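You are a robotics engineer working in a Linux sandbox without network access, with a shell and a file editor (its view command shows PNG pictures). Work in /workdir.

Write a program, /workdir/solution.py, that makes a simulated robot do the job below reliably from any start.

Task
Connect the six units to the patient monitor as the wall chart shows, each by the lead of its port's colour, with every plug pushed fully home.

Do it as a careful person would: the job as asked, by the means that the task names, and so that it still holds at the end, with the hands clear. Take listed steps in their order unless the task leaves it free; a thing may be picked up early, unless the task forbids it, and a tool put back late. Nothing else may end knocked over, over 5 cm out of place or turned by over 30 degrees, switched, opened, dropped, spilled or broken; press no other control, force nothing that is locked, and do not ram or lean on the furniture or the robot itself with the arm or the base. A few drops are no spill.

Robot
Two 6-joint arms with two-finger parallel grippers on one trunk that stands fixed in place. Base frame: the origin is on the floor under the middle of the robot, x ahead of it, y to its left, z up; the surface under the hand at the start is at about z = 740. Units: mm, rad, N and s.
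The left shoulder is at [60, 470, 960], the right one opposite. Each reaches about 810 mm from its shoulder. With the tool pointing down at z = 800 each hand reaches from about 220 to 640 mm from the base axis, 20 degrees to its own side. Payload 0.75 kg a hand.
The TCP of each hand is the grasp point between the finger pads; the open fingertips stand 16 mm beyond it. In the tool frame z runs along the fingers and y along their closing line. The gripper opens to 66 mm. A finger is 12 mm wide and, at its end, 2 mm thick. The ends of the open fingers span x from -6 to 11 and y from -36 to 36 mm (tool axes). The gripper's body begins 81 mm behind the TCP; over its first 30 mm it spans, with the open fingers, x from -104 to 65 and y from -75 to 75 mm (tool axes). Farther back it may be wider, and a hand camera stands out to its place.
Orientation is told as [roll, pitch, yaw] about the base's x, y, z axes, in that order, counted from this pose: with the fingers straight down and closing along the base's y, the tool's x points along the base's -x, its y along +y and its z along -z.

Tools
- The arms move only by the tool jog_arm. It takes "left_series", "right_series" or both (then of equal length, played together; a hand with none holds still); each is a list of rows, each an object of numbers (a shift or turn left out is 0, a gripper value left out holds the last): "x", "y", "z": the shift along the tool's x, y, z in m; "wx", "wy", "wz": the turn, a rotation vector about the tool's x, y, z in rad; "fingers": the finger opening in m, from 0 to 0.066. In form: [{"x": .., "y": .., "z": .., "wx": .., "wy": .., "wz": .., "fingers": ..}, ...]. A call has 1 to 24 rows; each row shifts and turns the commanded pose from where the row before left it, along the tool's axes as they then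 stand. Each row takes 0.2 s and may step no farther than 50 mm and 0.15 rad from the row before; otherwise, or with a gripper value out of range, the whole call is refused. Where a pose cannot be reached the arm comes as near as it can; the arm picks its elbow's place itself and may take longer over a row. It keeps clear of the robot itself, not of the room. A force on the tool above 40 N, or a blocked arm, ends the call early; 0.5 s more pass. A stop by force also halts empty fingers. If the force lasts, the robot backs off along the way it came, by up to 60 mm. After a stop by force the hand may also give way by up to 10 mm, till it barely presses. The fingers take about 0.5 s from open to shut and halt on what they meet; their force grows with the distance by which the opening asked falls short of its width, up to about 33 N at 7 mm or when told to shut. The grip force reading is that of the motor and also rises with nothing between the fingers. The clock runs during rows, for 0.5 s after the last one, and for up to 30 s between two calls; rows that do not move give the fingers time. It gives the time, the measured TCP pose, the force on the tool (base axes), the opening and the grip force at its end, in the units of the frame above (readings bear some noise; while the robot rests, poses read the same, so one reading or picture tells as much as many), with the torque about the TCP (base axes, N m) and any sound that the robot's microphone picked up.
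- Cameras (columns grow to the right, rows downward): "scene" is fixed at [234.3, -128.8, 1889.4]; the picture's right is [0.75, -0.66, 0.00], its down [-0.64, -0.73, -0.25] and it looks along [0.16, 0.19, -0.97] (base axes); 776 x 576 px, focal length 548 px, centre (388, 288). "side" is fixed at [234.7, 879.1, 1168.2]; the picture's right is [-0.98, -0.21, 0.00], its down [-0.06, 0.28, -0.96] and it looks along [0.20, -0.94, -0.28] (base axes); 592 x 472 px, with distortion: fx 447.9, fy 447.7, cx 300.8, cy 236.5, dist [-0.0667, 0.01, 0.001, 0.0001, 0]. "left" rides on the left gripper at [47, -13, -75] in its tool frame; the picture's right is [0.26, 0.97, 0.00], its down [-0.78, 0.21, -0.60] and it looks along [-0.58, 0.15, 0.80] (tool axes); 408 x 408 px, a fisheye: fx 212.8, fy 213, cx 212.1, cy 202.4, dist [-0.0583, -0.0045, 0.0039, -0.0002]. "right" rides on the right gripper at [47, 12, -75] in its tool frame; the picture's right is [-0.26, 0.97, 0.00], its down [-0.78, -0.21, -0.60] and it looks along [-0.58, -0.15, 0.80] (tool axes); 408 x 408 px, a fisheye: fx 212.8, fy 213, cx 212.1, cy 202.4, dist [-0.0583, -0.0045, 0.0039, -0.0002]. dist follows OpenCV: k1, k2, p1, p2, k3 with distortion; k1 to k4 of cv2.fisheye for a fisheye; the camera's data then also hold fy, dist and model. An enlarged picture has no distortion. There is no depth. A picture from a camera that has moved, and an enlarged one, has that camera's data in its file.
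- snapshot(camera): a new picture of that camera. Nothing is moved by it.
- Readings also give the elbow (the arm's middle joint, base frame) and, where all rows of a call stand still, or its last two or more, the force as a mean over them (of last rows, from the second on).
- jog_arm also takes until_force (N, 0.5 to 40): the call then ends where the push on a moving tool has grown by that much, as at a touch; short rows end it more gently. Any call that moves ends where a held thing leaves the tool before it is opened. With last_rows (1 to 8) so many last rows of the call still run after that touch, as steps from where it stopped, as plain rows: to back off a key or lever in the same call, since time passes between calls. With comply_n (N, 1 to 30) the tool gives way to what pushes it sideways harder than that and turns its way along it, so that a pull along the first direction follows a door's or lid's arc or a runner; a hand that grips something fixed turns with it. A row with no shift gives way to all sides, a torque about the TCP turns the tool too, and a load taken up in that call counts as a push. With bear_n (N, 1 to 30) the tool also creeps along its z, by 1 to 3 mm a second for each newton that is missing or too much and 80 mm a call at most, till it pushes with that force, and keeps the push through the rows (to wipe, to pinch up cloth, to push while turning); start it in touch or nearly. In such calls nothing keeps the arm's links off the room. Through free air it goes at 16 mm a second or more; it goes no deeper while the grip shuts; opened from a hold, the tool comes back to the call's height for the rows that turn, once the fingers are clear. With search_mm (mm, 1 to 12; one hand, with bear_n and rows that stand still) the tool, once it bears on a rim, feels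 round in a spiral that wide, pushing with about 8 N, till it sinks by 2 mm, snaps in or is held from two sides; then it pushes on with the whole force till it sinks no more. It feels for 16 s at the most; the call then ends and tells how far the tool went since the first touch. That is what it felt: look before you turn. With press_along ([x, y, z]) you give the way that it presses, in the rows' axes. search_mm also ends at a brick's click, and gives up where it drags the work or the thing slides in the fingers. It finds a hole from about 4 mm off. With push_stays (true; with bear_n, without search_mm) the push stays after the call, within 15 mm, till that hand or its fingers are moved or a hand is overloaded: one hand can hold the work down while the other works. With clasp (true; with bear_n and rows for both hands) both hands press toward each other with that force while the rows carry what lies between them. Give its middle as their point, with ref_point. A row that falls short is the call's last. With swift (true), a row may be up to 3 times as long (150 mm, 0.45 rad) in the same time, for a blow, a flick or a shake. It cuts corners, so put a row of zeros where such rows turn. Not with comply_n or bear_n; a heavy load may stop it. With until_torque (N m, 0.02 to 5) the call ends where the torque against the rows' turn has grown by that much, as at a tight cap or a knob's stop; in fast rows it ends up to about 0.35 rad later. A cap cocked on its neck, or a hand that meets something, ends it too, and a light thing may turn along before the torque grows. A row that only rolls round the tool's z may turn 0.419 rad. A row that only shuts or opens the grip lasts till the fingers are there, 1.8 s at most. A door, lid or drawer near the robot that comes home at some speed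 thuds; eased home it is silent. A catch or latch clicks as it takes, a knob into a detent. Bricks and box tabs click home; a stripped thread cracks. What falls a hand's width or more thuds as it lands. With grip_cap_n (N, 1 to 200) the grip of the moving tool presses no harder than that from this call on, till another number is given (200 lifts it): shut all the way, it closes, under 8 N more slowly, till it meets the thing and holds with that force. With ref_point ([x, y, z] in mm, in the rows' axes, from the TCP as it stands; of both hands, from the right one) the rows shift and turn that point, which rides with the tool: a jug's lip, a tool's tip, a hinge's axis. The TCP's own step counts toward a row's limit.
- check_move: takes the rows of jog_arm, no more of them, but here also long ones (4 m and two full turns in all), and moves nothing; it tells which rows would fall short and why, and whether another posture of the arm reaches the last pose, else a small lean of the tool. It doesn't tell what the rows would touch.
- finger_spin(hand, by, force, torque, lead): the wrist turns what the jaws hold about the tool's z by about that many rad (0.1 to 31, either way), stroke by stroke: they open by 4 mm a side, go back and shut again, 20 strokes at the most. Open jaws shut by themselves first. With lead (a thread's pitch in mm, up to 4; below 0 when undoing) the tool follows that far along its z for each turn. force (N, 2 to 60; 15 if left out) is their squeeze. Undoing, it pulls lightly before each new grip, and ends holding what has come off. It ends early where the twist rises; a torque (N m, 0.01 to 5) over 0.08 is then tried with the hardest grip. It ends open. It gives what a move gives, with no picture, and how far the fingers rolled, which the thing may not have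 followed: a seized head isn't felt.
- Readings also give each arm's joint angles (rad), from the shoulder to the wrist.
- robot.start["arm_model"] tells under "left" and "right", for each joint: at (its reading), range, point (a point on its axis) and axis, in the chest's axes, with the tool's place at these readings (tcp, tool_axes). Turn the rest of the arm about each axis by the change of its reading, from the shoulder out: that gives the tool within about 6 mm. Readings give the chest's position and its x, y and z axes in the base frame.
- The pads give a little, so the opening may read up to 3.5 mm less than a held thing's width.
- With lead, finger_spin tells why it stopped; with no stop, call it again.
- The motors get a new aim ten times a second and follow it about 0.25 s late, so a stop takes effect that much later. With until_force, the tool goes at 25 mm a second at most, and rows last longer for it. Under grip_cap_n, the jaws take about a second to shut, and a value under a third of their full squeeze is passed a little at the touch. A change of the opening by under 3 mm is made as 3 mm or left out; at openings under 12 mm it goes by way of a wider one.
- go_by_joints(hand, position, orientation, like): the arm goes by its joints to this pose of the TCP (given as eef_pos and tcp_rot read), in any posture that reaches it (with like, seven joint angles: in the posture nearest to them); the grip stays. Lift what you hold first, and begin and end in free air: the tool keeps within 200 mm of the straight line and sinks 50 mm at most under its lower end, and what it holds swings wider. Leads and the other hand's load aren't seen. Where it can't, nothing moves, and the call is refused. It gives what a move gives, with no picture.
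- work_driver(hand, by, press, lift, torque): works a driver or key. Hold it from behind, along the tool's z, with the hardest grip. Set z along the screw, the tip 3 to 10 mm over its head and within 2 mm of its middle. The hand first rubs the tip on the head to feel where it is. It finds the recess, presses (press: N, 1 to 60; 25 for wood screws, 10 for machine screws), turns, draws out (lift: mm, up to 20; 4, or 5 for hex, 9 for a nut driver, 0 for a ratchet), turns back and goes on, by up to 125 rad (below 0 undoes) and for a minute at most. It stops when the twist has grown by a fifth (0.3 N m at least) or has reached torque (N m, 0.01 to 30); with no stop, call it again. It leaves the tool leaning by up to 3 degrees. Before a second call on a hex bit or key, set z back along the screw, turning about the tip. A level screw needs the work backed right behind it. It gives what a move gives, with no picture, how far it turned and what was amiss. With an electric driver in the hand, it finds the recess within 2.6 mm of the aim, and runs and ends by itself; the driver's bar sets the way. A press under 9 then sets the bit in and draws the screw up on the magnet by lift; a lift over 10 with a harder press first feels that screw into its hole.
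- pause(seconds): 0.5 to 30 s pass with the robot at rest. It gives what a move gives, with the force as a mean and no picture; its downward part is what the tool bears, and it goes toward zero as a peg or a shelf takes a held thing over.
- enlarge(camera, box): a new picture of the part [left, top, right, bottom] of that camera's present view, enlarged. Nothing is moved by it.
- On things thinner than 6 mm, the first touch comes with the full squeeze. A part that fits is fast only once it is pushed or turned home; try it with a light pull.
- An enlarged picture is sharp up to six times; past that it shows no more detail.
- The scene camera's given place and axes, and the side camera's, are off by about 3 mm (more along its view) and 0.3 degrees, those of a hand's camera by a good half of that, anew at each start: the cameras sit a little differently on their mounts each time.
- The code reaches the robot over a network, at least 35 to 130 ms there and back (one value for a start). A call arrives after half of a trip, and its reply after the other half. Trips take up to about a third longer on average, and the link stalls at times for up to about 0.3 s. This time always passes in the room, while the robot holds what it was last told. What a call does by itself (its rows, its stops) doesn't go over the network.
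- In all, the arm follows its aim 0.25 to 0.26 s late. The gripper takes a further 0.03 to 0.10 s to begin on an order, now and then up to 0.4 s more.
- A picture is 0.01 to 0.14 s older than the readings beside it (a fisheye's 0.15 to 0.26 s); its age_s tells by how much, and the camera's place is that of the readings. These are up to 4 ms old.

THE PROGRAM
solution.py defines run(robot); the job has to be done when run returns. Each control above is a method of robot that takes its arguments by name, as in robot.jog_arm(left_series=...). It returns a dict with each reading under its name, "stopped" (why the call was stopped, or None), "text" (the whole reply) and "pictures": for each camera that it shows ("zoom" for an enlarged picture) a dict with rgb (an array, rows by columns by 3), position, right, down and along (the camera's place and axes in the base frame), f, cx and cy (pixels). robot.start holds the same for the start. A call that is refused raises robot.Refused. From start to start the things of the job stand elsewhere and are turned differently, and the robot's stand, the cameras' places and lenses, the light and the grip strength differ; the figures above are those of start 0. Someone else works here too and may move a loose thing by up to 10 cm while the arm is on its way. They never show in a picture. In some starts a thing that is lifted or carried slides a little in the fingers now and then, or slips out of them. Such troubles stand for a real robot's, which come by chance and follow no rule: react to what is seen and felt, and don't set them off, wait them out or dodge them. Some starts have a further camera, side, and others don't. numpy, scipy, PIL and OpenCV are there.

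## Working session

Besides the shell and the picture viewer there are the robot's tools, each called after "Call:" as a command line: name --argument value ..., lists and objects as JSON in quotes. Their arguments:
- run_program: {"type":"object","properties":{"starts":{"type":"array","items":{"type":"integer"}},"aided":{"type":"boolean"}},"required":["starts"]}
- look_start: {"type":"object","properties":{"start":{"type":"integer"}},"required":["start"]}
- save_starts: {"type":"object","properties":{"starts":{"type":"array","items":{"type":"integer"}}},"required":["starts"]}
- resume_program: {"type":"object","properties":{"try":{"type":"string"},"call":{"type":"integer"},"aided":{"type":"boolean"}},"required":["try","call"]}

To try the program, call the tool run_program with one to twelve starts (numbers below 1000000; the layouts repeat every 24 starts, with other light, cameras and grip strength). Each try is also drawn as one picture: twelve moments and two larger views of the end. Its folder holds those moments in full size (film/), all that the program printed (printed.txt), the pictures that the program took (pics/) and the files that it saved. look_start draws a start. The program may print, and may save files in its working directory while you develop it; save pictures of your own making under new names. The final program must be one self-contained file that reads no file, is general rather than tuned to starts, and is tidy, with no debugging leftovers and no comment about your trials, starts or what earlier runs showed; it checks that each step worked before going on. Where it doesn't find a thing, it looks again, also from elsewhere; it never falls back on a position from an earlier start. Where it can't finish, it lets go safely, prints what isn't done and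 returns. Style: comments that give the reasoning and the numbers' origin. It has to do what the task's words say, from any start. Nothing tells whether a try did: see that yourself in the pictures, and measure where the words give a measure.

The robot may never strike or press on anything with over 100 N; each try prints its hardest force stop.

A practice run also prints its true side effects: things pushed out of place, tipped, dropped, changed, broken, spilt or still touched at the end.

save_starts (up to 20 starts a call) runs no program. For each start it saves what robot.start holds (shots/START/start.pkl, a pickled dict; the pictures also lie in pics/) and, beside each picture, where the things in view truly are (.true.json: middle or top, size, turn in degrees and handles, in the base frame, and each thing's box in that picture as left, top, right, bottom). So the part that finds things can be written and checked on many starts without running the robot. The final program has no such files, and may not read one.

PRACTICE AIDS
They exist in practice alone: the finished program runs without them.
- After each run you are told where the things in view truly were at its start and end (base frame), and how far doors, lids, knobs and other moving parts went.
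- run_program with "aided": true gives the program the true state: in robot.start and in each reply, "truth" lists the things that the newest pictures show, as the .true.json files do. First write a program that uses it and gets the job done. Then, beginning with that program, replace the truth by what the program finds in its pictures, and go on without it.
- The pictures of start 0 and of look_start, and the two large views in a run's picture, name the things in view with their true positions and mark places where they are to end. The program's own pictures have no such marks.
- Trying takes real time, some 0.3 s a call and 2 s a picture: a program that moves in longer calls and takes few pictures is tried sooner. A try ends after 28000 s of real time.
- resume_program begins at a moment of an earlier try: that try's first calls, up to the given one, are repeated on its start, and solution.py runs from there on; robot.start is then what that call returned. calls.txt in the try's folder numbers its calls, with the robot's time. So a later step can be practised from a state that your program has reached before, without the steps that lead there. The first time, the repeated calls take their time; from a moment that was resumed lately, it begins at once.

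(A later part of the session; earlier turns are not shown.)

```bash
cd /workdir && cat src/m3_arm.py && cat exp/log.py exp/common.py exp/e11.py build.py ed.py ns.sh nt.sh && head -30 src/m1_geom.py
```

```text
from m2_vision import *

# ---------------------------------------------------------------- driving an arm
# The joints are springs with friction. Fitted to command minus reading over many postures: the sag for each
# N m of weight, and the play that friction adds either way (a fixed part, and one for each N m), all in rad.
SAG = np.array([0, 2.2, 2., 12, 5, 0]) / 1e3
PLAY = np.array([2., 3.5, 4.5, 3, 3.5, 3.7]) / 1e3
PLAY_PER_TORQUE = np.array([0, 1.25, 1.2, 0, 0, 0]) / 1e3


class Trouble(Exception):
    """A step did not work; the job goes on by another way."""


class Arm:
    """One arm. q and pose are true values: the readings plus the joints' zero errors (offsets)."""
    gains = np.ones(3)  # of its camera's red, green and blue
    snapped = False     # whether a plug was heard to snap in since the last push began

    def __init__(self, robot, hand):
        self.robot, self.hand, self.side = robot, hand, np.sign(SHOULDER[hand][1])
        self.offsets = np.zeros(6)
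        self.read(robot.start)
        self.given_mount = self.mount = inv(self.pose) @ camera_pose(robot.start['pictures'][hand])
        self.lens = robot.start['pictures'][hand]
        self.aim = self.readings.copy()  # the command, as joint readings
        self.slack = np.zeros(6)         # where each joint stands within its play
        self.held = None                 # the pose of a held plug in the tool frame

    @property
    def q(self):
        return self.readings + self.offsets

    @property
    def pose(self):
        return forward(self.hand, self.q)

    def read(self, reply):
        """The pose reading is finer than the joint readings, which only settle the wrist's posture."""
        h = self.hand
        pose = frame(Rotation.from_euler('xyz', reply[h + '_tcp_rot']).as_matrix() @ DOWN, reply[h + '_eef_pos'])
        q = np.array(reply[h + '_joint angles'])[[0, 1, 3, 4, 5, 6]] * SENSE[h]
        scale = np.array([1, 1, 1, 300, 300, 300])
        J = jacobian(h, q) * scale[:, None]
        self.readings = q + np.linalg.solve(J.T @ J + 900 * np.eye(6), J.T @ (scale * offset(forward(h, q), pose)))
        self.opening = reply[h + '_grip_width']
        self.force = np.array(reply.get(h + '_mean force', reply[h + '_ft_force']), float)
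        self.reply = reply

    def give(self, q):
        torque = weight_torque(self.hand, q)
        return -SAG * torque, .9 * (PLAY + PLAY_PER_TORQUE * np.abs(torque))

    def send(self, aims, rest=1, fingers=None, **options):
        """Runs through joint commands as rows, then rests. Fingers close on the way, but open only at its end."""
        aims = list(aims) + [aims[-1] if len(aims) else self.aim] * rest
        while aims:
            # A call that ends with a straight wrist lets its two roll joints wander, so none is cut there.
            count = len(aims) if len(aims) <= 24 else max(range(16, 25), key=lambda n: min(abs(aims[n - 1][4]), .3))
            rows = []
            for aim in aims[:count]:
                step = offset(forward(self.hand, self.aim), forward(self.hand, aim)) / [1e3, 1e3, 1e3, 1, 1, 1]
                rows.append(dict(zip(('x', 'y', 'z', 'wx', 'wy', 'wz'), step.round(7).tolist())))
                play = self.give(aim)[1]
                self.slack, self.aim = np.clip(self.slack + aim - self.aim, -play, play), aim
            if fingers is not None:
                for row in rows[0 if fingers < self.opening else max(0, len(aims) - rest):]:
                    row['fingers'] = fingers / 1e3
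            self.move(self.robot.jog_arm, **{self.hand + '_series': rows}, **options)
            aims = aims[count:]

    def steps(self, aims, stride):
        """The joint path through aims, cut into rows of at most stride mm and 0.13 rad."""
        path = [self.aim]
        for aim in aims:
            start = path[-1]
            for n in itertools.count(int(np.abs(aim - start).max() / .2) + 1):
                qs = np.linspace(start, aim, n + 1)
                R, tcp = links(self.hand, qs)[2:]
                if norm(np.diff(tcp, axis=0)).max() < stride and norm(np.diff(R, axis=0)).max() < .1:
                    break
            path += list(qs[1:])
        return path[1:]

    def swing(self, route, stride=44, **options):
        """Goes through free air by straight stretches in joint space."""
        aims, last = [], self.q
        for q in route:
            sag, play = self.give(q)
            aims.append(q - self.offsets + sag + play * np.clip((q - last) / .02, -1, 1))
            last = q
        self.send(self.steps(aims, stride), **options)

    def follow(self, q, poses):
        """Postures along straight lines from the posture q through the poses; None where the arm cannot follow."""
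        path = [q]
        for T in poses:
            start = forward(self.hand, path[-1])
            d = offset(start, T)
            n = int(max(norm(d[:3]) / 15, norm(d[3:]) / .08)) + 1
            for i in range(n):
                path.append(nearest(self.hand, nudge(start, d * (i + 1) / n), path[-1]))
                if path[-1] is None or not self.within(path[-1], .03):
                    return None
        return path[1:]

    def aims_to(self, T):
        """Commands that go straight to T. They keep the present lead over the arm, and take up the play of each
        joint that has to turn back, so that the tool does not drift sideways while that joint sticks."""
        aims, last, slack, path = [], self.q, self.slack, self.follow(self.q, [T])
        if path is None:
            raise Trouble(f'the {self.hand} arm cannot follow a line')
        lead = self.aim - self.q - self.give(self.q)[0] - slack
        for q in path:
            sag, play = self.give(q)
            slack = slack + (play * np.sign(q - last) - slack) * ramp(np.abs(q - last), .0008, .002)
            aims.append(q + lead + sag + slack)
            last = q
        return aims

    def glide(self, T, stride=16, **options):
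        self.send(self.steps(self.aims_to(T), stride), **options)

    def creep(self, T):
        """A short move to T. Rows scatter by a millimetre or two; an absolute command hardly does."""
        self.command(self.aims_to(T)[-1])

    def grip(self, opening, force=200):
        self.send([], rest=4, fingers=opening, grip_cap_n=force)

    def command(self, aim):
        """Sets the joints' command outright, after which it is known exactly."""
        T, play = forward(self.hand, aim), self.give(aim)[1]
        angles = Rotation.from_matrix(T[:3, :3] @ DOWN).as_euler('xyz')
        self.slack, self.aim = np.clip(self.slack + aim - self.aim, -play, play), aim
        self.move(self.robot.go_by_joints, hand=self.hand, position=T[:3, 3].tolist(), orientation=angles.tolist(),
                  like=np.insert(aim * SENSE[self.hand], 2, 0).tolist())

    def relax(self):
        """Takes the command back to where the arm is, so that it stops pushing and will not spring forward."""
        self.command(self.readings + self.give(self.q)[0])
        self.slack = np.zeros(6)

    def move(self, control, **arguments):
        try:
            self.read(control(**arguments))
        except self.robot.Refused as refusal:
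            raise Trouble(f'a move of the {self.hand} arm was refused: {refusal}') from None
        self.snapped |= 'heard: snap' in self.reply['text']
        short = any('out of reach' in key for key in self.reply)
        if self.reply['stopped'] or short or np.abs(self.aim - self.readings).max() > .6:
            self.aim = self.readings.copy()
            raise Trouble(f'the {self.hand} arm was stopped: {self.reply["stopped"] or "out of reach"}')

    def within(self, q, margin=.1):
        """The shoulder's range limits the reach at table height, so it is used almost to its end."""
        readings, margins = q - self.offsets, margin * np.array([1, .4, 1, 1, 1, 1])
        return ((readings > LOW + margins) & (readings < HIGH - margins)).all(-1)

    def postures(self, T):
        options = (wrap(q - self.offsets) + self.offsets for q in postures(self.hand, T))
        return [q for q in options if self.within(q)]

    def view(self, point=None, radius=40):
        """The whole fisheye picture, or an enlarged one of radius mm round a point."""
        if point is None:
            return View(self.robot.snapshot(camera=self.hand)['pictures'][self.hand], self)
        # The enlargement is a flat picture that takes in all of the box, so the box is found from its corners.
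        lens = View(self.lens, self)
        middle = apply(inv(lens.pose), point)
        reach = radius * norm(middle) / middle[2]
        corners = middle + reach * np.array([[-1, -1, 0], [-1, 1, 0], [1, -1, 0], [1, 1, 0]])
        corners = lens.project(apply(lens.pose, corners))
        width = int(lens.size.min())
        half = int(np.clip(np.abs(corners - corners.mean(0)).mean(), width / 12, width / 4))
        u, v = np.clip(corners.mean(0), half + width / 9, width * 8 / 9 - half).astype(int).tolist()
        reply = self.robot.enlarge(camera=self.hand, box=[u - half, v - half, u + half, v + half])
        return View(reply['pictures']['zoom'], self)


class Push:
    """A straight push: takes a frame of the tool (its nose) along the x axis of the frame line."""
    SOFTNESS = np.array([14., 3, 4, 14, 6, 14]) / 1e3  # rad that each joint gives to a N m
    WAIST_LEAD = .095                                  # at 0.12 rad the robot takes the arm for blocked

    def __init__(self, arm, nose, line):
        self.arm, self.nose, self.line = arm, nose, line
        self.lead, arm.snapped = arm.aim - arm.q, False

    @property
    def point(self):
        return (self.arm.pose @ self.nose)[:3, 3]

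    @property
    def tip(self):
        return apply(inv(self.line), self.point)

    def pose(self, depth):
        return along(self.line, depth) @ inv(self.nose)

    def posture(self, depth):
        q = nearest(self.arm.hand, self.pose(depth), self.arm.q)
        if q is None:
            raise Trouble(f'the {self.arm.hand} arm cannot reach so far')
        return q

    def line_up(self, gaps):
        """In even steps forward the joints' friction stays the same, and the lead that it takes can be learnt."""
        self.arm.glide(self.pose(-gaps[0]))
        self.arm.creep(self.pose(-gaps[1]))
        self.lead = self.arm.aim - self.arm.q
        for gap in gaps[2:]:
            self.arm.command(self.posture(-gap) + self.lead)
            self.lead += .5 * (self.arm.aim - self.arm.q - self.lead)
            note('   gap', gap, self.tip.round(1))  # DEV

    def step(self, length, force, slant=0.):
        """Goes on by length, pressing with force (and slant times as much to the left); gives the way made.

        The waist is twenty times softer than the arm is along its reach, so a command straight ahead would press
        away from the shoulder. Each joint is therefore led by what it gives under the force. What the waist may
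        not take of it is made up along the reach.
        """
        depth, point = self.tip[0], self.point
        points, axes, _, _ = links(self.arm.hand, self.arm.q)
        give = self.SOFTNESS[:, None] * np.cross(axes, point - points) * force / 1e3
        outward = (point - points[0]) * [1, 1, 0]
        straight = give @ level(self.line)[:3, :3] @ [1, slant, 0]
        reaching = give @ outward / (outward @ self.line[:3, 0])
        share = self.WAIST_LEAD / max(abs(straight[0]), self.WAIST_LEAD)
        self.arm.command(self.posture(depth + length) + self.lead + share * straight + (1 - share) * reaching)
        note('   push', length, force, eul(inv(self.line) @ self.arm.pose @ self.nose).round(1), (self.arm.force @ self.line[:3, :3]).round(), '%.2f' % share, self.arm.opening, *extra(self.arm.reply))  # DEV
        return self.tip[0] - depth

    def withdraw(self, length):
        self.arm.relax()
        self.arm.glide(self.pose(self.tip[0] - length))
import pickle,time,traceback,os,io
np.set_printoptions(precision=2,suppress=True,linewidth=200)
class Log:
    def __init__(s,robot): s.robot=robot;s.log=[('start',{},robot.start)];s.start=robot.start;s.Refused=robot.Refused;s.t=0
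    def __getattr__(s,n):
        if n.startswith('__'): raise AttributeError(n)
        def f(**k):
            t=time.time();r=getattr(s.robot,n)(**k);s.t+=time.time()-t;s.log.append((n,k,r));return r
        return f
    def save(s):
        for _,_,r in s.log:
            for p in r.get('pictures',{}).values(): p['rgb']=None
        pickle.dump(s.log,open('log.pkl','wb'))
ROBOT=None
def run(robot):
    global ROBOT
    ROBOT=robot=Log(robot);t=time.time()
    try: main(robot)
    finally:
        robot.save();print('calls',len(robot.log)-1,'real %.0f s, in calls %.0f s'%(time.time()-t,robot.t))
def eul(T): return np.r_[T[:3,3],np.degrees(Rotation.from_matrix(T[:3,:3]).as_euler('xyz'))]
def fromeul(e): return frame(Rotation.from_euler('xyz',np.radians(e[3:])).as_matrix(),e[:3])
BASE=0
def N(): return len(ROBOT.log)-1+BASE
def note(*a):
    with open('notes.txt','a') as f: print(N(),*a,file=f)

def save(B):
    for a in B.arms: a.robot=None
    class P(pickle.Pickler):
        def persistent_id(s,o): return 'BASE' if isinstance(o,np.ndarray) and o.dtype==np.float32 and o.size>100000 and o is not getattr(getattr(B,'survey',0),'rgb',0) else o.__name__ if isinstance(o,type) and globals().get(o.__name__) is o and o.__module__==Arm.__module__ else None
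    P(open('state_%d.pkl'%N(),'wb')).dump(B);note('saved')
    r=[r for _,_,r in ROBOT.log if 'left_eef_pos' in r][-1];pickle.dump((r['time'],np.add(r['left_eef_pos'],r['right_eef_pos'])),open('state_%d.key'%N(),'wb'))
    for a in B.arms: a.robot=ROBOT
def restore(run,n):
    global BASE
    class U(pickle.Unpickler):
        def persistent_load(s,p): return globals().get(p,Trouble)
    B=U(open('/workdir/runs/%s/state_%d.pkl'%(run,n),'rb')).load();BASE=n
    for a in B.arms: a.robot=ROBOT
    return B
def extra(r): return [l for l in r['text'].split('\n') if l and not l.startswith(('left_','right_','time','chest','left joints allow','right joints allow','stops so far'))]
class Abort(Exception): pass
LIMIT=[8]
def trouble_seen(B,t):
    note('TROUBLE',t);print(N(),t);LIMIT[0]-=1
    if LIMIT[0]<=0:
        B.busy.view();raise Abort
def prepare(robot):
    B=Job(robot)
    for a in B.arms: a.command(PARK)
    for a in B.arms:
        B.calibrate(a);B.park(a)
    for a in B.arms:
        B.use(a);B.find_units(a)
    save(B);return B
def say(A,P,col,tag):
    note(tag,eul(inv(P)@along(A.pose@A.held,14+TIP[col])).round(1),'F',(P[:3,:3].T@A.force).round(0),A.opening,*extra(A.reply))
def raw(A,rows,**k):
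    A.read(ROBOT.jog_arm(**{A.hand+'_series':rows},**k));A.aim=A.readings.copy()
def watch(P,start=0,cam='side'):
    c=pickle.load(open('/workdir/shots/%d/start.pkl'%start,'rb'))['pictures'][cam]
    X=apply(inv(camera_pose(c)),apply(P,[-10,0,0]));u,v=X[:2]/X[2]*c['f']+[c['cx'],c['cy']]
    ROBOT.enlarge(camera=cam,box=[int(u-49),int(v-39),int(u+49),int(v+39)])
def upto(B,col,name):
    plugs=sorted(B.locate(col),key=lambda T:T[0,3])
    for plug in plugs[::-1 if name=='monitor' else 1]:
        way=B.way_in(col,plug,name)
        if way: break
    A=way[0];B.pick(col,plug,*way);B.inspect(A,col);B.carry(A,col,*B.approach(A,A.held,col,name));B.inspect(A,col);B.sight_port(A,col,name);save(B);return A
def again(robot):
    """the saved state that belongs to the moment this run resumes at"""
    import glob
    best=None
    for f in sorted(glob.glob('/workdir/runs/*/state_*.key')):
        k=pickle.load(open(f,'rb'))
        d=abs(k[0]-robot.start['time'])+np.abs(np.array(k[1])-robot.start['left_eef_pos']-np.array(robot.start['right_eef_pos'])).sum()
        if best is None or d<=best[0]: best=d,f
    f=best[1];print('restored',f[14:],'%.1f'%best[0]);return restore(f.split('/')[-2],int(f.split('_')[-1][:-4]))
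def main(robot):
    fresh=robot.start['time']<1
    B=Job(robot) if fresh else again(robot)
    B.proud=getattr(B,'proud',set());B.colours=getattr(B,'sequence',None) or B.colours
    try:
        if fresh: B.prepare()
        if B.survey is None: B.insist(B.find_leads);B.todo=True
        if getattr(B,'todo',0):
            for c in sorted(B.draped): B.insist(B.draw_off,c)
            B.back_up_devices();B.sort_leads();B.todo=False
        B.connect_all()
        for y in (300,0,-300)[::int(B.busy.side)]: B.overlook(y)
        B.finish()
    except Abort: pass
    finally: print('home',len(B.home),B.proud)
"""python3 build.py            -> final solution.py
   python3 build.py EXP        -> src + exp/log.py + exp/EXP.py (EXP defines main(robot))"""
import sys,re,glob
files=sorted(glob.glob('src/m*.py'))
if len(sys.argv)>1: files+=['exp/log.py']+['exp/%s.py'%e for e in sys.argv[1:]]
out=''
for f in files:
    s=open(f).read()
    s=re.sub(r'^from (\w+) import \*\n+','',s,flags=re.M)
    if len(sys.argv)==1: s=re.sub(r'^.*# DEV\n','',s,flags=re.M)
    out+=s.rstrip('\n')+'\n\n\n'
open('solution.py','w').write(out.rstrip('\n')+'\n')
compile(out,'solution.py','exec')
print(len(out.split('\n')),'lines')
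def sub(f,a,b,n=1):
    f='/workdir/src/'+f if '/' not in f else '/workdir/'+f
    s=open(f).read();assert s.count(a)==n,(f,s.count(a),a[:60]);open(f,'w').write(s.replace(a,b))
def cut(f,a,b,new):
    f='/workdir/src/'+f if '/' not in f else '/workdir/'+f
    s=open(f).read();i=s.index(a);j=s.index(b,i) if b else len(s);open(f,'w').write(s[:i]+new+s[j:])
#!/bin/bash
./nt.sh $1 $2 ${3:-99999} "  fit\|push\| port \|slack\|beside\| near \|standoff\|in hand\|pivoted\|backed\|shut 16\|CHECK${4:+\\|$4}"
#!/bin/bash
# nt.sh RUN from to [extra grep -v pattern]
awk -v a=$2 -v b=${3:-99999} '$1>=a && $1<=b' runs/$1/notes.txt | grep -v "  gap \|saved\|skew\|grip off${4:+\\|$4}" | sed 's/\[ */[/g; s/ *\]/]/g; s/\. / /g; s/\.\]/]/g; s/  */ /g' | cut -c1-170
import collections
import itertools

import cv2
import numpy as np
from scipy.spatial import ConvexHull
from scipy.spatial.transform import Rotation

# ---------------------------------------------------------------- the things
# Sizes are in mm, measured in calibrated pictures. A device's frame lies on its face at the middle of its
# port (of the row of ports, for the monitor), x into the device, z up. A plug's frame lies in the middle of
# its body, x towards the tip.
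TABLE = 740.
PORT_HEIGHT = 40.
PLATE = (30., 26.)                  # the coloured plate round each port
ROW = {'yellow': 90., 'red': 54., 'blue': 18., 'green': -18., 'black': -54., 'orange': -90.}  # plates on the monitor
COLOURS = tuple(ROW)
BODY = np.array([14., 9., 7.])      # half sizes of a plug's body
RELIEF = 12.                        # the cone between body and cable
TIP = {'yellow': 30., 'red': 9., 'blue': 9., 'green': 13., 'black': 9.5, 'orange': 30.}
SHORT = ('yellow', 'orange')           # these leads are 300 mm long, the others 500
ROUND = ('yellow', 'black', 'orange')  # these tips go in at any roll


# ---------------------------------------------------------------- poses
def frame(R=np.eye(3), t=(0, 0, 0)):
    T = np.eye(4)
    T[:3, :3], T[:3, 3] = R, t
    return T
```

```bash
cd /workdir; ls runs | tail -30
```

```text
036_start3
036_start4
036_start5
036_start8
037_start4
038_start8
039_start24
039_start26
039_start27
039_start28
039_start30
039_start31
039_start32
039_start33
039_start37
039_start39
039_start41
039_start42
040_start57
040_start59
040_start60
040_start62
040_start63
040_start64
040_start65
040_start67
040_start68
040_start69
040_start70
040_start71
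```

```bash
cd /workdir; for s in 59 60 62; do echo "== $s"; ./ns.sh 040_start$s 30 | grep -v "^[0-9]* *\[" | grep -v "left \[\|right \[" -c; ./ns.sh 040_start$s 30 | grep "WAY\|ROUND\|TROUBLE\|FURTHER\|HOME\|STUCK\|MISSED\|AGAIN\|TUG\|ASKEW\|RESEAT\|ORDER" | cut -c1-150; done
```

```text
== 59
35
40 TROUBLE the right arm was stopped: out of reach
154 ORDER ('yellow', 'orange', 'blue', 'red', 'black', 'green')
160 WAY yellow monitor [317 -14 744 -1 -1 80] right [45 0 0 1] 
192 HOME yellow monitor [31.2 -0.9 -0.7] roll 0
203 ROUND yellow yellow [264 93 744 -3 -4 124] left [0 0 20 6] [323 101 104] pivot
242 HOME yellow yellow [37.9 3.8 0.6] roll 0
251 WAY orange monitor [408 -107 744 -3 -2 -59] right [45 0 0 1] 
280 HOME orange monitor [29.9 -0.8 -0.3] roll 0
288 WAY orange orange [385 -257 745 8 1 -53] right [45 0 0 1] 
295 TROUBLE the fingers shut on 19 mm, not on the orange plug alone
306 WAY orange orange [390 -261 743 -0 0 -75] right [45 0 0 1] 
335 HOME orange orange [31.1 -1.4 -1] roll 0
344 ROUND blue monitor [380 335 745 3 -1 80] left [45 0 0 6] [373 -29 -20] 
364 ROUND blue monitor [374 -28 745 0 1 -44] right [20 0 0 6] [379 -58 -44] pivot
397 HOME blue monitor [8.7 -1 -0.4] roll 0
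407 WAY blue blue [332 252 745 2 -2 87] left [45 0 0 1] 
431 HOME blue blue [11.4 0.8 -0.1] roll 0
439 ROUND red monitor [247 297 745 1 0 64] left [0 0 12 6] [311 277 44] pivot
474 STUCK red monitor [8.1 0.5 -0.1] roll 0
487 AGAIN home
504 ROUND red red [209 304 744 0 0 102] left [30 0 20 6] [288 316 82] pivot
508 TROUBLE a move of the left arm was refused: it found no way there; nothing moved
526 ROUND red red [209 304 745 0 0 102] left [30 0 20 6] [288 315 82] pivot
531 TROUBLE a move of the left arm was refused: it found no way there; nothing moved
549 TUG red [209 304 745 0 0 102] [220 252 745 0 0 100] left [0 0 20 2] [299 264 745 0 0 100]
570 WAY red red [294 316 746 0 0 99] left [45 0 0 1] 
598 HOME red red [14.7 -1.4 -0.2] roll 0
602 TROUBLE the left arm was stopped: out of reach
613 WAY black monitor [469 -406 747 -2 2 -79] right [45 0 0 1] 
636 HOME black monitor [9.8 -0.4 -0.2] roll 0
644 WAY black black [424 -414 747 -2 -1 -80] right [25 0 0 1] 
668 HOME black black [11.7 -2.1 -1.1] roll 0
676 WAY green monitor [493 -532 745 -3 1 -82] right [45 0 0 1] 
700 HOME green monitor [12.4 -0.7 -0.2] roll 0
708 WAY green green [422 -424 743 -2 4 -90] right [25 0 0 1] 
729 MISSED green green [2.1 2.1 -2.3] roll 0
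752 STUCK green green [10.3 -0.3 -0.7] roll 0
771 AGAIN home
== 60
29
173 ORDER ('orange', 'yellow', 'blue', 'red', 'black', 'green')
180 ROUND orange orange [391 18 745 -2 -1 -77] right [-25 0 0 6] [369 -45 -77] pivot
222 HOME orange orange [31.4 -0.6 1.9] roll 0
230 WAY orange monitor [444 -42 748 1 3 33] right [45 0 0 1] 
261 HOME orange monitor [30.8 -0 -0.2] roll 0
273 ROUND yellow monitor [295 22 746 0 1 104] left [0 0 0 6] [380 64 44] pivot
289 RESEAT
313 HOME yellow monitor [30.1 0.3 -0.2] roll 0
337 TROUBLE no loose yellow plug was found
362 TROUBLE no loose yellow plug was found
378 TUG yellow [209 65 747 0 0 0] [259 72 747 0 0 0] left [0 1 0 2] [428 15 747 0 0 0]
401 ROUND yellow yellow [301 3 745 2 -1 170] left [20 0 0 6] [327 37 -30] pivot
441 HOME yellow yellow [31.2 -2.3 3] roll 0
449 WAY blue monitor [362 267 746 1 -0 68] left [45 0 0 1] 
468 MISSED blue monitor [1.3 -1 -0.3] roll 0
486 HOME blue monitor [9 0.5 -0.1] roll 0
494 WAY blue blue [314 284 745 -1 -1 69] left [45 0 0 1] 
518 HOME blue blue [11.3 0.3 -0.3] roll 0
526 WAY red monitor [256 310 747 1 1 110] left [45 0 0 1] 
551 HOME red monitor [8.5 0.9 0] roll 0
562 ROUND red red [250 264 746 -2 -2 132] left [0 0 12 6] [306 302 112] pivot
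595 HOME red red [10.5 0.9 -0.7] roll 0
605 ROUND black monitor [517 -294 749 -1 1 -74] right [30 0 28 6] [507 -235 -34] pivot
638 HOME black monitor [10.5 -0.5 0.4] roll 0
646 WAY black black [436 -207 748 -4 2 -48] right [25 0 0 1] 
672 HOME black black [10.7 -0.1 -0.3] roll 0
680 WAY green monitor [381 -360 747 -4 2 -90] right [45 0 0 1] 
705 HOME green monitor [13.5 -0.9 0.6] roll 0
718 WAY green green [341 -324 749 0 -1 -87] right [25 0 0 1] 
745 HOME green green [18.6 -2.2 -0.5] roll 0
== 62
32
149 ORDER ('orange', 'yellow', 'blue', 'red', 'black', 'green')
154 ROUND orange monitor [474 -80 747 -3 -1 -73] right [0 0 0 6] [474 -80 -33] pivot
169 RESEAT
201 HOME orange monitor [31.2 -0.5 0.3] roll 0
209 WAY orange orange [426 -139 743 88 -0 -84] right [25 0 -90 1] 
240 HOME orange orange [30.9 -0.6 -0.3] roll 0
252 ROUND yellow yellow [311 -35 744 0 -2 87] left [0 0 0 6] [335 62 87] pivot
289 HOME yellow yellow [31.3 1.3 -0.4] roll 0
297 ROUND yellow monitor [422 -26 745 1 1 -61] left [20 0 0 6] [422 -26 -41] pivot
304 TROUBLE the fingers shut on 18 mm, not on the yellow plug alone
336 ROUND yellow monitor [426 -24 745 -1 3 -58] left [20 0 0 6] [426 -24 -78] pivot
376 HOME yellow monitor [31.1 1 0.2] roll 0
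385 ROUND blue monitor [419 363 746 3 -1 111] left [0 0 -28 6] [408 269 91] pivot
417 HOME blue monitor [9 1.6 -0.2] roll 0
426 WAY blue blue [376 289 746 2 -2 74] left [45 0 0 1] 
451 HOME blue blue [16 -2.7 0.4] roll 0
460 WAY red monitor [286 393 745 -1 -0 81] left [45 0 0 1] 
484 HOME red monitor [9.1 1.5 0.1] roll 0
496 ROUND red red [242 397 746 0 1 101] left [0 0 12 6] [271 403 101] pivot
530 HOME red red [18.5 -0.8 0.3] roll 0
540 WAY black monitor [521 -294 747 -3 2 -67] right [45 0 0 1] 
566 HOME black monitor [10.9 -0.6 -0.2] roll 0
574 WAY black black [476 -268 747 -3 2 -75] right [25 0 0 1] 
599 HOME black black [11.8 -0.3 -1] roll 0
613 WAY green monitor [399 -147 739 2 9 -120] right [45 0 0 1] 
616 TROUBLE the right arm cannot follow a line
628 ROUND green monitor [345 -41 746 -1 2 -97] right [20 0 0 6] [352 -70 -57] pivot
661 HOME green monitor [14.4 -0.8 0.4] roll 0
669 WAY green green [406 -147 741 5 10 -110] right [25 0 0 1] 
691 MISSED green green [2.2 1.9 -2.2] roll 0
706 MISSED green green [2.2 2.5 -1.8] roll 0
728 STUCK green green [11.9 -3 -2.6] roll 0
744 AGAIN home
```

```bash
cd /workdir && for s in 63 64 67 68 69 70; do echo "== $s"; ./ns.sh 040_start$s 20 | grep "ROUND\|TROUBLE\|FURTHER\|STUCK\|MISSED\|AGAIN\|TUG\|ASKEW\|RESEAT" | grep -v "pivot" | cut -c1-150; done; cat rec.py tr.py
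```

```text
== 63
209 TROUBLE the fingers shut on 13 mm, not on the yellow plug alone
338 ROUND green monitor [345 -228 748 -3 3 -108] right [45 0 0 6] [446 30 -8] 
430 ROUND black monitor [423 -339 754 -0 3 -78] right [45 0 0 6] [437 -250 -38] 
458 ROUND black monitor [443 -268 750 -3 1 -63] right [-25 1 0 6] [418 -234 -43] 
477 ROUND black monitor [422 -249 755 -1 3 -65] right [20 0 0 6] [367 -211 -65] 
495 ROUND black monitor [397 -243 749 -3 1 -71] right [20 0 0 6] [422 -277 -71] 
513 ROUND black monitor [420 -274 750 -3 1 -68] right [20 0 0 6] [385 -299 -88] 
531 ROUND black monitor [384 -296 749 -3 2 -84] right [20 0 0 6] [418 -271 -64] 
549 ROUND black monitor [417 -268 750 -3 0 -63] right [20 0 0 6] [408 -327 -63] 
567 ROUND black monitor [405 -325 750 -3 0 -66] right [20 0 0 6] [439 -300 -46] 
585 ROUND black monitor [436 -297 750 -3 -0 -47] right [20 0 0 6] [411 -263 -27] 
770 ROUND black monitor [410 -265 750 -3 1 -37] right [20 0 0 6] [435 -299 -37] 
788 ROUND black monitor [433 -300 750 -1 -1 -42] right [20 0 0 6] [423 -359 -62] 
805 ROUND black monitor [423 -357 750 -2 0 -61] right [20 0 0 6] [432 -297 -41] 
822 ROUND black monitor [430 -294 751 -4 -0 -38] right [20 0 0 6] [405 -260 -18] 
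840 ROUND black monitor [402 -262 749 0 -1 -25] right [20 0 0 6] [427 -297 -25] 
858 ROUND black monitor [426 -297 749 -1 -0 -31] right [45 0 0 6] [461 -272 -11] 
877 ROUND black monitor [461 -272 749 -1 -2 -14] right [45 0 0 6] [426 -297 -14] 
896 ROUND black monitor [429 -299 749 -1 -1 -29] right [45 0 0 6] [463 -274 -9] 
915 ROUND black monitor [463 -274 749 -1 -2 -14] right [0 0 12 6] [429 -299 -14] 
1063 AGAIN stuck
== 64
431 TROUBLE the right arm was stopped: stopped (right hand): the force on the tool passed its limit at 50 N (the readings are from after the stop); th
606 MISSED red monitor [1.4 -0.8 -0.2] roll 0
== 67
30 TROUBLE the monitor was not found
253 STUCK orange orange [23.2 -6.8 -1.1] roll -30
276 AGAIN home
375 TROUBLE something lies under the fingers
427 ROUND black monitor [436 -200 749 -3 -1 -93] right [20 0 0 6] [402 -81 -53] 
514 ROUND green monitor [356 -299 747 2 1 -73] right [45 0 0 6] [463 95 47] 
553 TROUBLE the green plug is not seen in the fingers
591 TROUBLE the green plug is not seen in the fingers
614 TUG green [465 94 746 2 6 60] [439 47 747 0 0 50] left [20 0 0 2] [360 4 747 0 0 50]
625 TROUBLE the left arm was stopped: stopped in row 6 (left hand): the arm was blocked; the commanded pose is now the measured one
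870 AGAIN stuck
== 68
74 ROUND black off [350 -412 748 -1 -2 -131] right [-25 0 0 6] [221 -449 29]
359 TROUBLE the left arm was stopped: stopped in row 6 (left hand): the held thing left the tool; the commanded pose is now the measured one
370 ROUND blue monitor [541 219 745 1 -0 52] left [45 0 0 6] [411 -91 -48] 
632 RESEAT
== 69
164 RESEAT
258 RESEAT
== 70
187 STUCK orange orange [20.6 -6 2.2] roll -15
204 AGAIN stuck
215 TROUBLE something lies under the fingers
343 TROUBLE something lies under the fingers
366 TROUBLE something lies under the fingers
386 TUG green [401 -143 749 0 -0 -88] [399 -92 749 0 0 90] right [20 0 0 2] [497 -69 749 0 0 90]
413 ROUND green monitor [490 -121 749 -2 1 -95] right [20 1 0 6] [361 33 -95] 
510 ROUND black monitor [500 -236 750 -2 1 -71] right [20 0 0 6] [371 -82 -51] 
785 AGAIN stuck
804 AGAIN stuck
852 AGAIN home
"""offline access to a run: Rec(run).view(call) / .state(call) with the classes of src/"""
import sys,pickle,glob,re,copy,cv2,numpy as np
from mont import mont
src=''.join(re.sub(r'^from (\w+) import \*\n+','',open(f).read(),flags=re.M)+'\n' for f in sorted(glob.glob('/workdir/src/m*.py'))+['/workdir/exp/log.py'])
open('/tmp/all_src.py','w').write(src);exec(compile(src,'/tmp/all_src.py','exec'))
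def note(*a): pass
class U(pickle.Unpickler):
    def persistent_load(s,p): return globals().get(p,Trouble)
class Rec:
    def __init__(s,run):
        s.dir=f'/workdir/runs/{run}';s.log=pickle.load(open(s.dir+'/log.pkl','rb'))
        m=re.search(r'restored (\S+)/state_(\d+)',open(s.dir+'/printed.txt').read());s.base=int(m.group(2)) if m else 0
        s.states={int(f.split('_')[-1][:-4]):f for f in glob.glob(s.dir+'/state_*.pkl')}
        if m: s.states.setdefault(s.base,f'/workdir/runs/{m.group(1)}/state_{s.base}.pkl')
        s.notes=[l.rstrip('\n') for l in open(s.dir+'/notes.txt')]
    def calls(s,pattern): return [int(l.split()[0]) for l in s.notes if re.search(pattern,l)]
    def state(s,n): return U(open(s.states[max([k for k in s.states if k<=n] or [min(s.states)])],'rb')).load()
    def colour(s,n): return [l.split()[2] for l in s.notes if re.match(r'\d+ (WAY|ROUND)',l) and int(l.split()[0])<=n][-1]
    def at(s,n):
        B=s.state(n);r=[r for _,_,r in s.log[:n-s.base+1] if 'left_eef_pos' in r][-1]
        for a in B.arms: a.read(r)
        return B
    def picture(s,n):
        p=dict(list(s.log[n-s.base][2]['pictures'].values())[0])
        if p['rgb'] is None:
            fs=sorted(glob.glob(s.dir+'/pics/*.png'),key=lambda f:int(f.split('/')[-1].split('_')[0]))
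            after=sum(len(r.get('pictures',{})) for _,_,r in s.log[n-s.base:]);p['rgb']=cv2.imread(fs[-after])[:,:,::-1]
        if p['rgb'].ndim<3: p['rgb']=cv2.imdecode(p['rgb'],1)
        return p
    def view(s,n,B=None):
        B=B or s.at(n);return View(s.picture(n),B.arms[s.log[n-s.base][1]['camera']=='right'])
def draw(view,fit=None,text='',w=408,gamma=.7,P=None):
    im=(255*np.clip(view.rgb[:,:,::-1]/220,0,1)**gamma).astype(np.uint8);k=w/im.shape[1];im=cv2.resize(im,None,fx=k,fy=k,interpolation=cv2.INTER_CUBIC)
    dot=lambda p,c:cv2.circle(im,tuple(np.clip((np.array(p)+.5)*k*8-4,-9999,99999).astype(int).tolist()),int(8*max(1,k*.7)),c,-1,cv2.LINE_AA,3)
    if fit is not None and hasattr(fit,'debug'):
        Q,edges,normals,good,seen=fit.debug
        for p,e,n,g,s in zip(view.project(apply(fit.pose,Q)),edges,normals,good,seen):
            dot(p,(255,128,0) if not s else (0,255,0) if g and abs((p-e)@n)<1.5 else (255,0,255))
    for p in [] if P is None else view.project(P): dot(p,(255,255,0))
    im=im[::-1,::-1].copy();cv2.putText(im,text,(4,16),0,.5,(0,0,0),3);cv2.putText(im,text,(4,16),0,.5,(0,255,255),1);return im
"""tr.py RUN from to : true tool poses and texts by call"""
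from rec import *
R=Rec(sys.argv[1])
for n in range(int(sys.argv[2]),int(sys.argv[3])+1):
    name,k,r=R.log[n-R.base]
    if 'left_eef_pos' not in r: continue
    B=R.at(n);h=k.get('hand') or ('left' if 'left_series' in k else 'right');a=B.arms[h=='right']
    print(n,name[:3],h[0],len(k.get(h+'_series',[])),eul(a.pose@frame(DOWN)).round().astype(int).tolist(),a.force.round().astype(int).tolist(),a.opening,[t[:110] for t in extra(r)])
```

```bash
cd /workdir && ./nt.sh 040_start63 915 1086 "  fit\|push\| port \|beside\| near \|standoff\|in hand" | cut -c1-130; echo; ./nt.sh 040_start70 760 900 "  fit\| port \|beside\| near \|standoff\|in hand" | cut -c1-130
```

```text
915 ROUND black monitor [463 -274 749 -1 -2 -14] right [0 0 12 6] [429 -299 -14] 
922 shut 17.1 of 19.8 6.5
932 CHECK green green 120 0.76 [-0.3 1.1 -0 2.7 0 -1.3] 1.00
934 CHECK orange orange 135 0.88 [-0.2 0.2 -0 0 0.1 0.3] 1.00
936 CHECK orange monitor 144 0.95 [-0.3 0 -0 -14.2 -0 0.1] 1.00
938 CHECK green monitor 121 0.78 [-0.2 -0.2 -0 0.9 -0 0.9] 1.00
940 CHECK blue monitor 141 0.92 [-0.2 0.5 -0 0.7 -0.1 -0.5] 1.00
943 CHECK red monitor 134 0.85 [-1.3 0.8 -0 1.2 -0.1 -0.9] 1.00
945 CHECK yellow monitor 147 0.94 [-0.2 0.2 -0 0.7 -0.1 -0.1] 1.00
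947 CHECK yellow yellow 97 0.85 [-0.4 -0 -0 0.3 -0.1 -0.2] 1.00
949 CHECK blue blue 131 0.84 [-0.4 -0.9 -0 1 -0.1 2.3] 1.00
951 CHECK red red 85 0.75 [-0.6 -0.1 -0 -0.3 -0.1 0.2] 1.00
968 WAY black monitor [432 -303 750 0 -2 -29] right [45 0 0 1] 
974 shut 16.8 of 18.0 1
991 HOME black monitor [11.1 -0.1 0.5] roll 0
999 WAY black black [341 -232 749 -4 -2 -85] right [45 0 0 1] 
1005 shut 16.8 of 18.0 1
1021 HOME black black [11.1 0.1 -0.3] roll 0
1029 CHECK black black 109 0.71 [-0.1 0.4 -0 0.3 0.2 -0] 1.00
1031 CHECK green green 97 0.85 [-0.4 0.7 -0 -0.5 0.1 -1.4] 0.97
1033 CHECK orange orange 137 0.90 [-0.2 0.2 -0 -0.2 0.1 0.3] 1.00
1035 CHECK orange monitor 141 0.93 [-0.4 0 -0 -13.7 -0.1 0] 1.00
1037 CHECK black monitor 127 0.82 [-0.5 0 -0 -0.3 0.2 0.5] 1.00
1039 CHECK green monitor 143 0.93 [-0.3 -0.2 -0 0.5 -0.1 1.2] 1.00
1041 CHECK blue monitor 150 0.97 [-0.3 0.6 -0 0.5 -0 -0.7] 1.00
1043 CHECK red monitor 136 0.88 [-1.6 0.6 -0 1 -0.1 -1] 1.00
1047 CHECK red monitor 89 0.79 [-1.4 1.1 -0 -0 -0.2 -1.4] 1.00
1053 shut 16.8 of 18.0 5.0
1063 AGAIN stuck
1068 CHECK red monitor 141 0.92 [0.4 0.6 -0 -0.3 0.3 -0.3] 1.00
1070 CHECK yellow monitor 104 0.91 [-0.2 0 -0 0.1 -0.1 -0.1] 1.00
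1072 CHECK yellow yellow 145 0.93 [-0.4 0.1 -0 1.4 -0.1 0.2] 1.00
1074 CHECK blue blue 132 0.86 [-0.4 -0.8 -0 0.9 -0.2 2.3] 1.00
1076 CHECK red red 131 0.84 [-0.6 0 -0 0.9 -0.1 0.5] 1.00

760 CHECK green monitor 146 0.95 [0.1 0.1 -0 -0.3 0.1 -0.1] 1.00
762 CHECK black monitor 80 0.70 [0.1 0 -0 -2.1 0 -0] 1.00
764 CHECK orange monitor 145 0.94 [-0.2 0.5 -0 -1.1 -0.1 -0.9] 1.00
766 CHECK orange orange 99 0.86 [-11.2 0.4 0.1 -15.9 -0.3 -0.8] 1.00
775 shut 16.8 of 19.3 5.0
776 push 4 2 [21.3 0.3 -0.1 -0.5 0.2 0] [-19 -17 2] 1.00 16.8
777 push 1.5 7 [21.3 0.7 -0.1 -0.1 -0.1 -0.1] [-6 1 5] 1.00 16.8
778 push 1.5 12 [21.4 0.6 -0.1 -0.3 -0.2 0] [-14 -5 2] 1.00 16.8
779 push 1.5 17 [21.4 0.6 -0 -0.4 -0.3 0] [-23 -13 1] 1.00 16.8
780 push 1.5 20 [21.7 0.7 -0 -0.3 -0.1 0.1] [-20 -7 1] 1.00 16.8
781 push 1.5 23 [22.1 0.9 0.1 -0.2 -0.1 0.3] [-29 -16 0] 1.00 16.8
782 push 0.5 26 [22.2 0.9 0.2 -0.2 -0.1 0.3] [-27 -12 1] 1.00 16.8
783 push 0.5 29 [23.5 0.7 0.2 -0.3 -0.2 0.4] [-31 -18 -3] 0.98 16.8
784 push 0.5 32 [25.4 0.2 0.6 -0.4 -0.4 0.6] [-31 -17 -3] 0.89 16.8
785 push 0.5 32 [28.2 -0.2 2.8 -0.4 -0.6 0.7] [-33 -18 -2] 0.90 16.8
785 AGAIN stuck
790 CHECK orange orange 104 0.90 [-3.4 0.2 -0 -6.9 -0 0.1] 1.00
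797 shut 16.8 of 18.0 5.0
798 push 4 2 [28.1 -1.9 -0.1 -0.1 0 0] [-13 15 9] 1.00 16.8
799 push 1.5 7 [28 -1.9 -0.1 -0.1 0.1 0.1] [-10 -0 4] 1.00 16.8
800 push 1.5 12 [28.3 -2.4 -0.1 -0.5 -0 0] [-14 -1 3] 0.84 16.8
801 push 1.5 17 [28.4 -3.1 0.1 -0.8 -0 0.3] [-11 -2 -2] 0.60 16.8
802 push 1.5 20 [28.6 -3.6 0.3 -0.9 -0.1 0.2] [-22 15 3] 0.51 16.8
803 push 1.5 23 [28.9 -4.6 0.9 -1.1 -0.3 0.1] [-15 4 -2] 0.44 16.8
804 push 1.5 26 [29.5 -6.3 1.9 -1.6 -0.3 0] [-17 4 -1] 0.39 17.0
804 AGAIN stuck
809 CHECK orange orange 125 0.88 [-3.5 0.6 -0 -6.3 -0.1 -0.7] 1.00
812 CHECK green green 88 0.77 [-0.6 1.2 -0 1.4 0 -1.5] 1.00
814 CHECK black black 100 0.64 [-0 0.6 -0 1.2 0.2 -0.1] 1.00
819 CHECK red red 83 0.72 [-0.6 -1.6 -0 -2.2 0.1 2.1] 1.00
821 CHECK blue blue 139 0.90 [-0.8 -0.6 -0 -0.6 0.1 1] 1.00
823 CHECK yellow yellow 151 0.99 [-1.2 -0.2 -0 -0.4 -0.1 0.2] 1.00
825 CHECK yellow monitor 149 0.97 [-0.1 -0.2 -0 -0.1 -0.1 0.2] 1.00
827 CHECK red monitor 149 0.97 [-0.1 -0.3 -0 -0.9 -0 0.4] 1.00
829 CHECK blue monitor 147 0.96 [-0.2 0.4 -0 0.1 -0.1 -0.9] 1.00
831 CHECK green monitor 148 0.96 [0.1 -0 -0 -0.2 0.1 0.1] 1.00
833 CHECK black monitor 128 0.83 [0.1 -0 -0 -0.6 -0 0.1] 1.00
835 CHECK orange monitor 149 0.97 [-0.2 0.5 -0 -0.9 -0.1 -0.8] 1.00
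837 CHECK orange orange 104 0.90 [-3.6 0.7 -0 -7.4 -0.2 -0.5] 1.00
844 shut 16.8 of 18.0 5.0
845 push 4 2 [27.8 0.1 -0.2 -0.6 0.5 -0] [-17 -17 5] 1.00 16.8
846 push 1.5 7 [27.9 0.2 -0.2 -0.7 0.5 -0.1] [-6 4 5] 1.00 16.8
847 push 1.5 12 [28 0.2 -0.3 -0.6 0.1 -0.1] [-20 -9 6] 1.00 16.8
848 push 1.5 17 [28.3 0.1 -0.1 -0.6 0.1 -0.1] [-14 -0 6] 1.00 16.8
849 push 1.5 20 [28.3 0.1 -0.1 -0.7 0.1 0] [-23 -10 2] 1.00 16.8
850 push 1.5 23 [28.8 0.1 0.1 -0.4 0 -0] [-30 -16 3] 1.00 16.8
851 push 0.5 26 [29.7 -0.1 0 -0.4 0 0.2] [-25 -9 1] 1.00 16.8
852 AGAIN home
857 CHECK orange orange 101 0.89 [-0.1 0.6 -0.1 -8.4 -0.1 -0.4] 1.00
859 CHECK green green 119 0.76 [-0.7 1 -0 -1.4 -0 -1.7] 1.00
861 CHECK black black 88 0.78 [-0.2 0.4 -0 1.5 0.1 -0.2] 1.00
```

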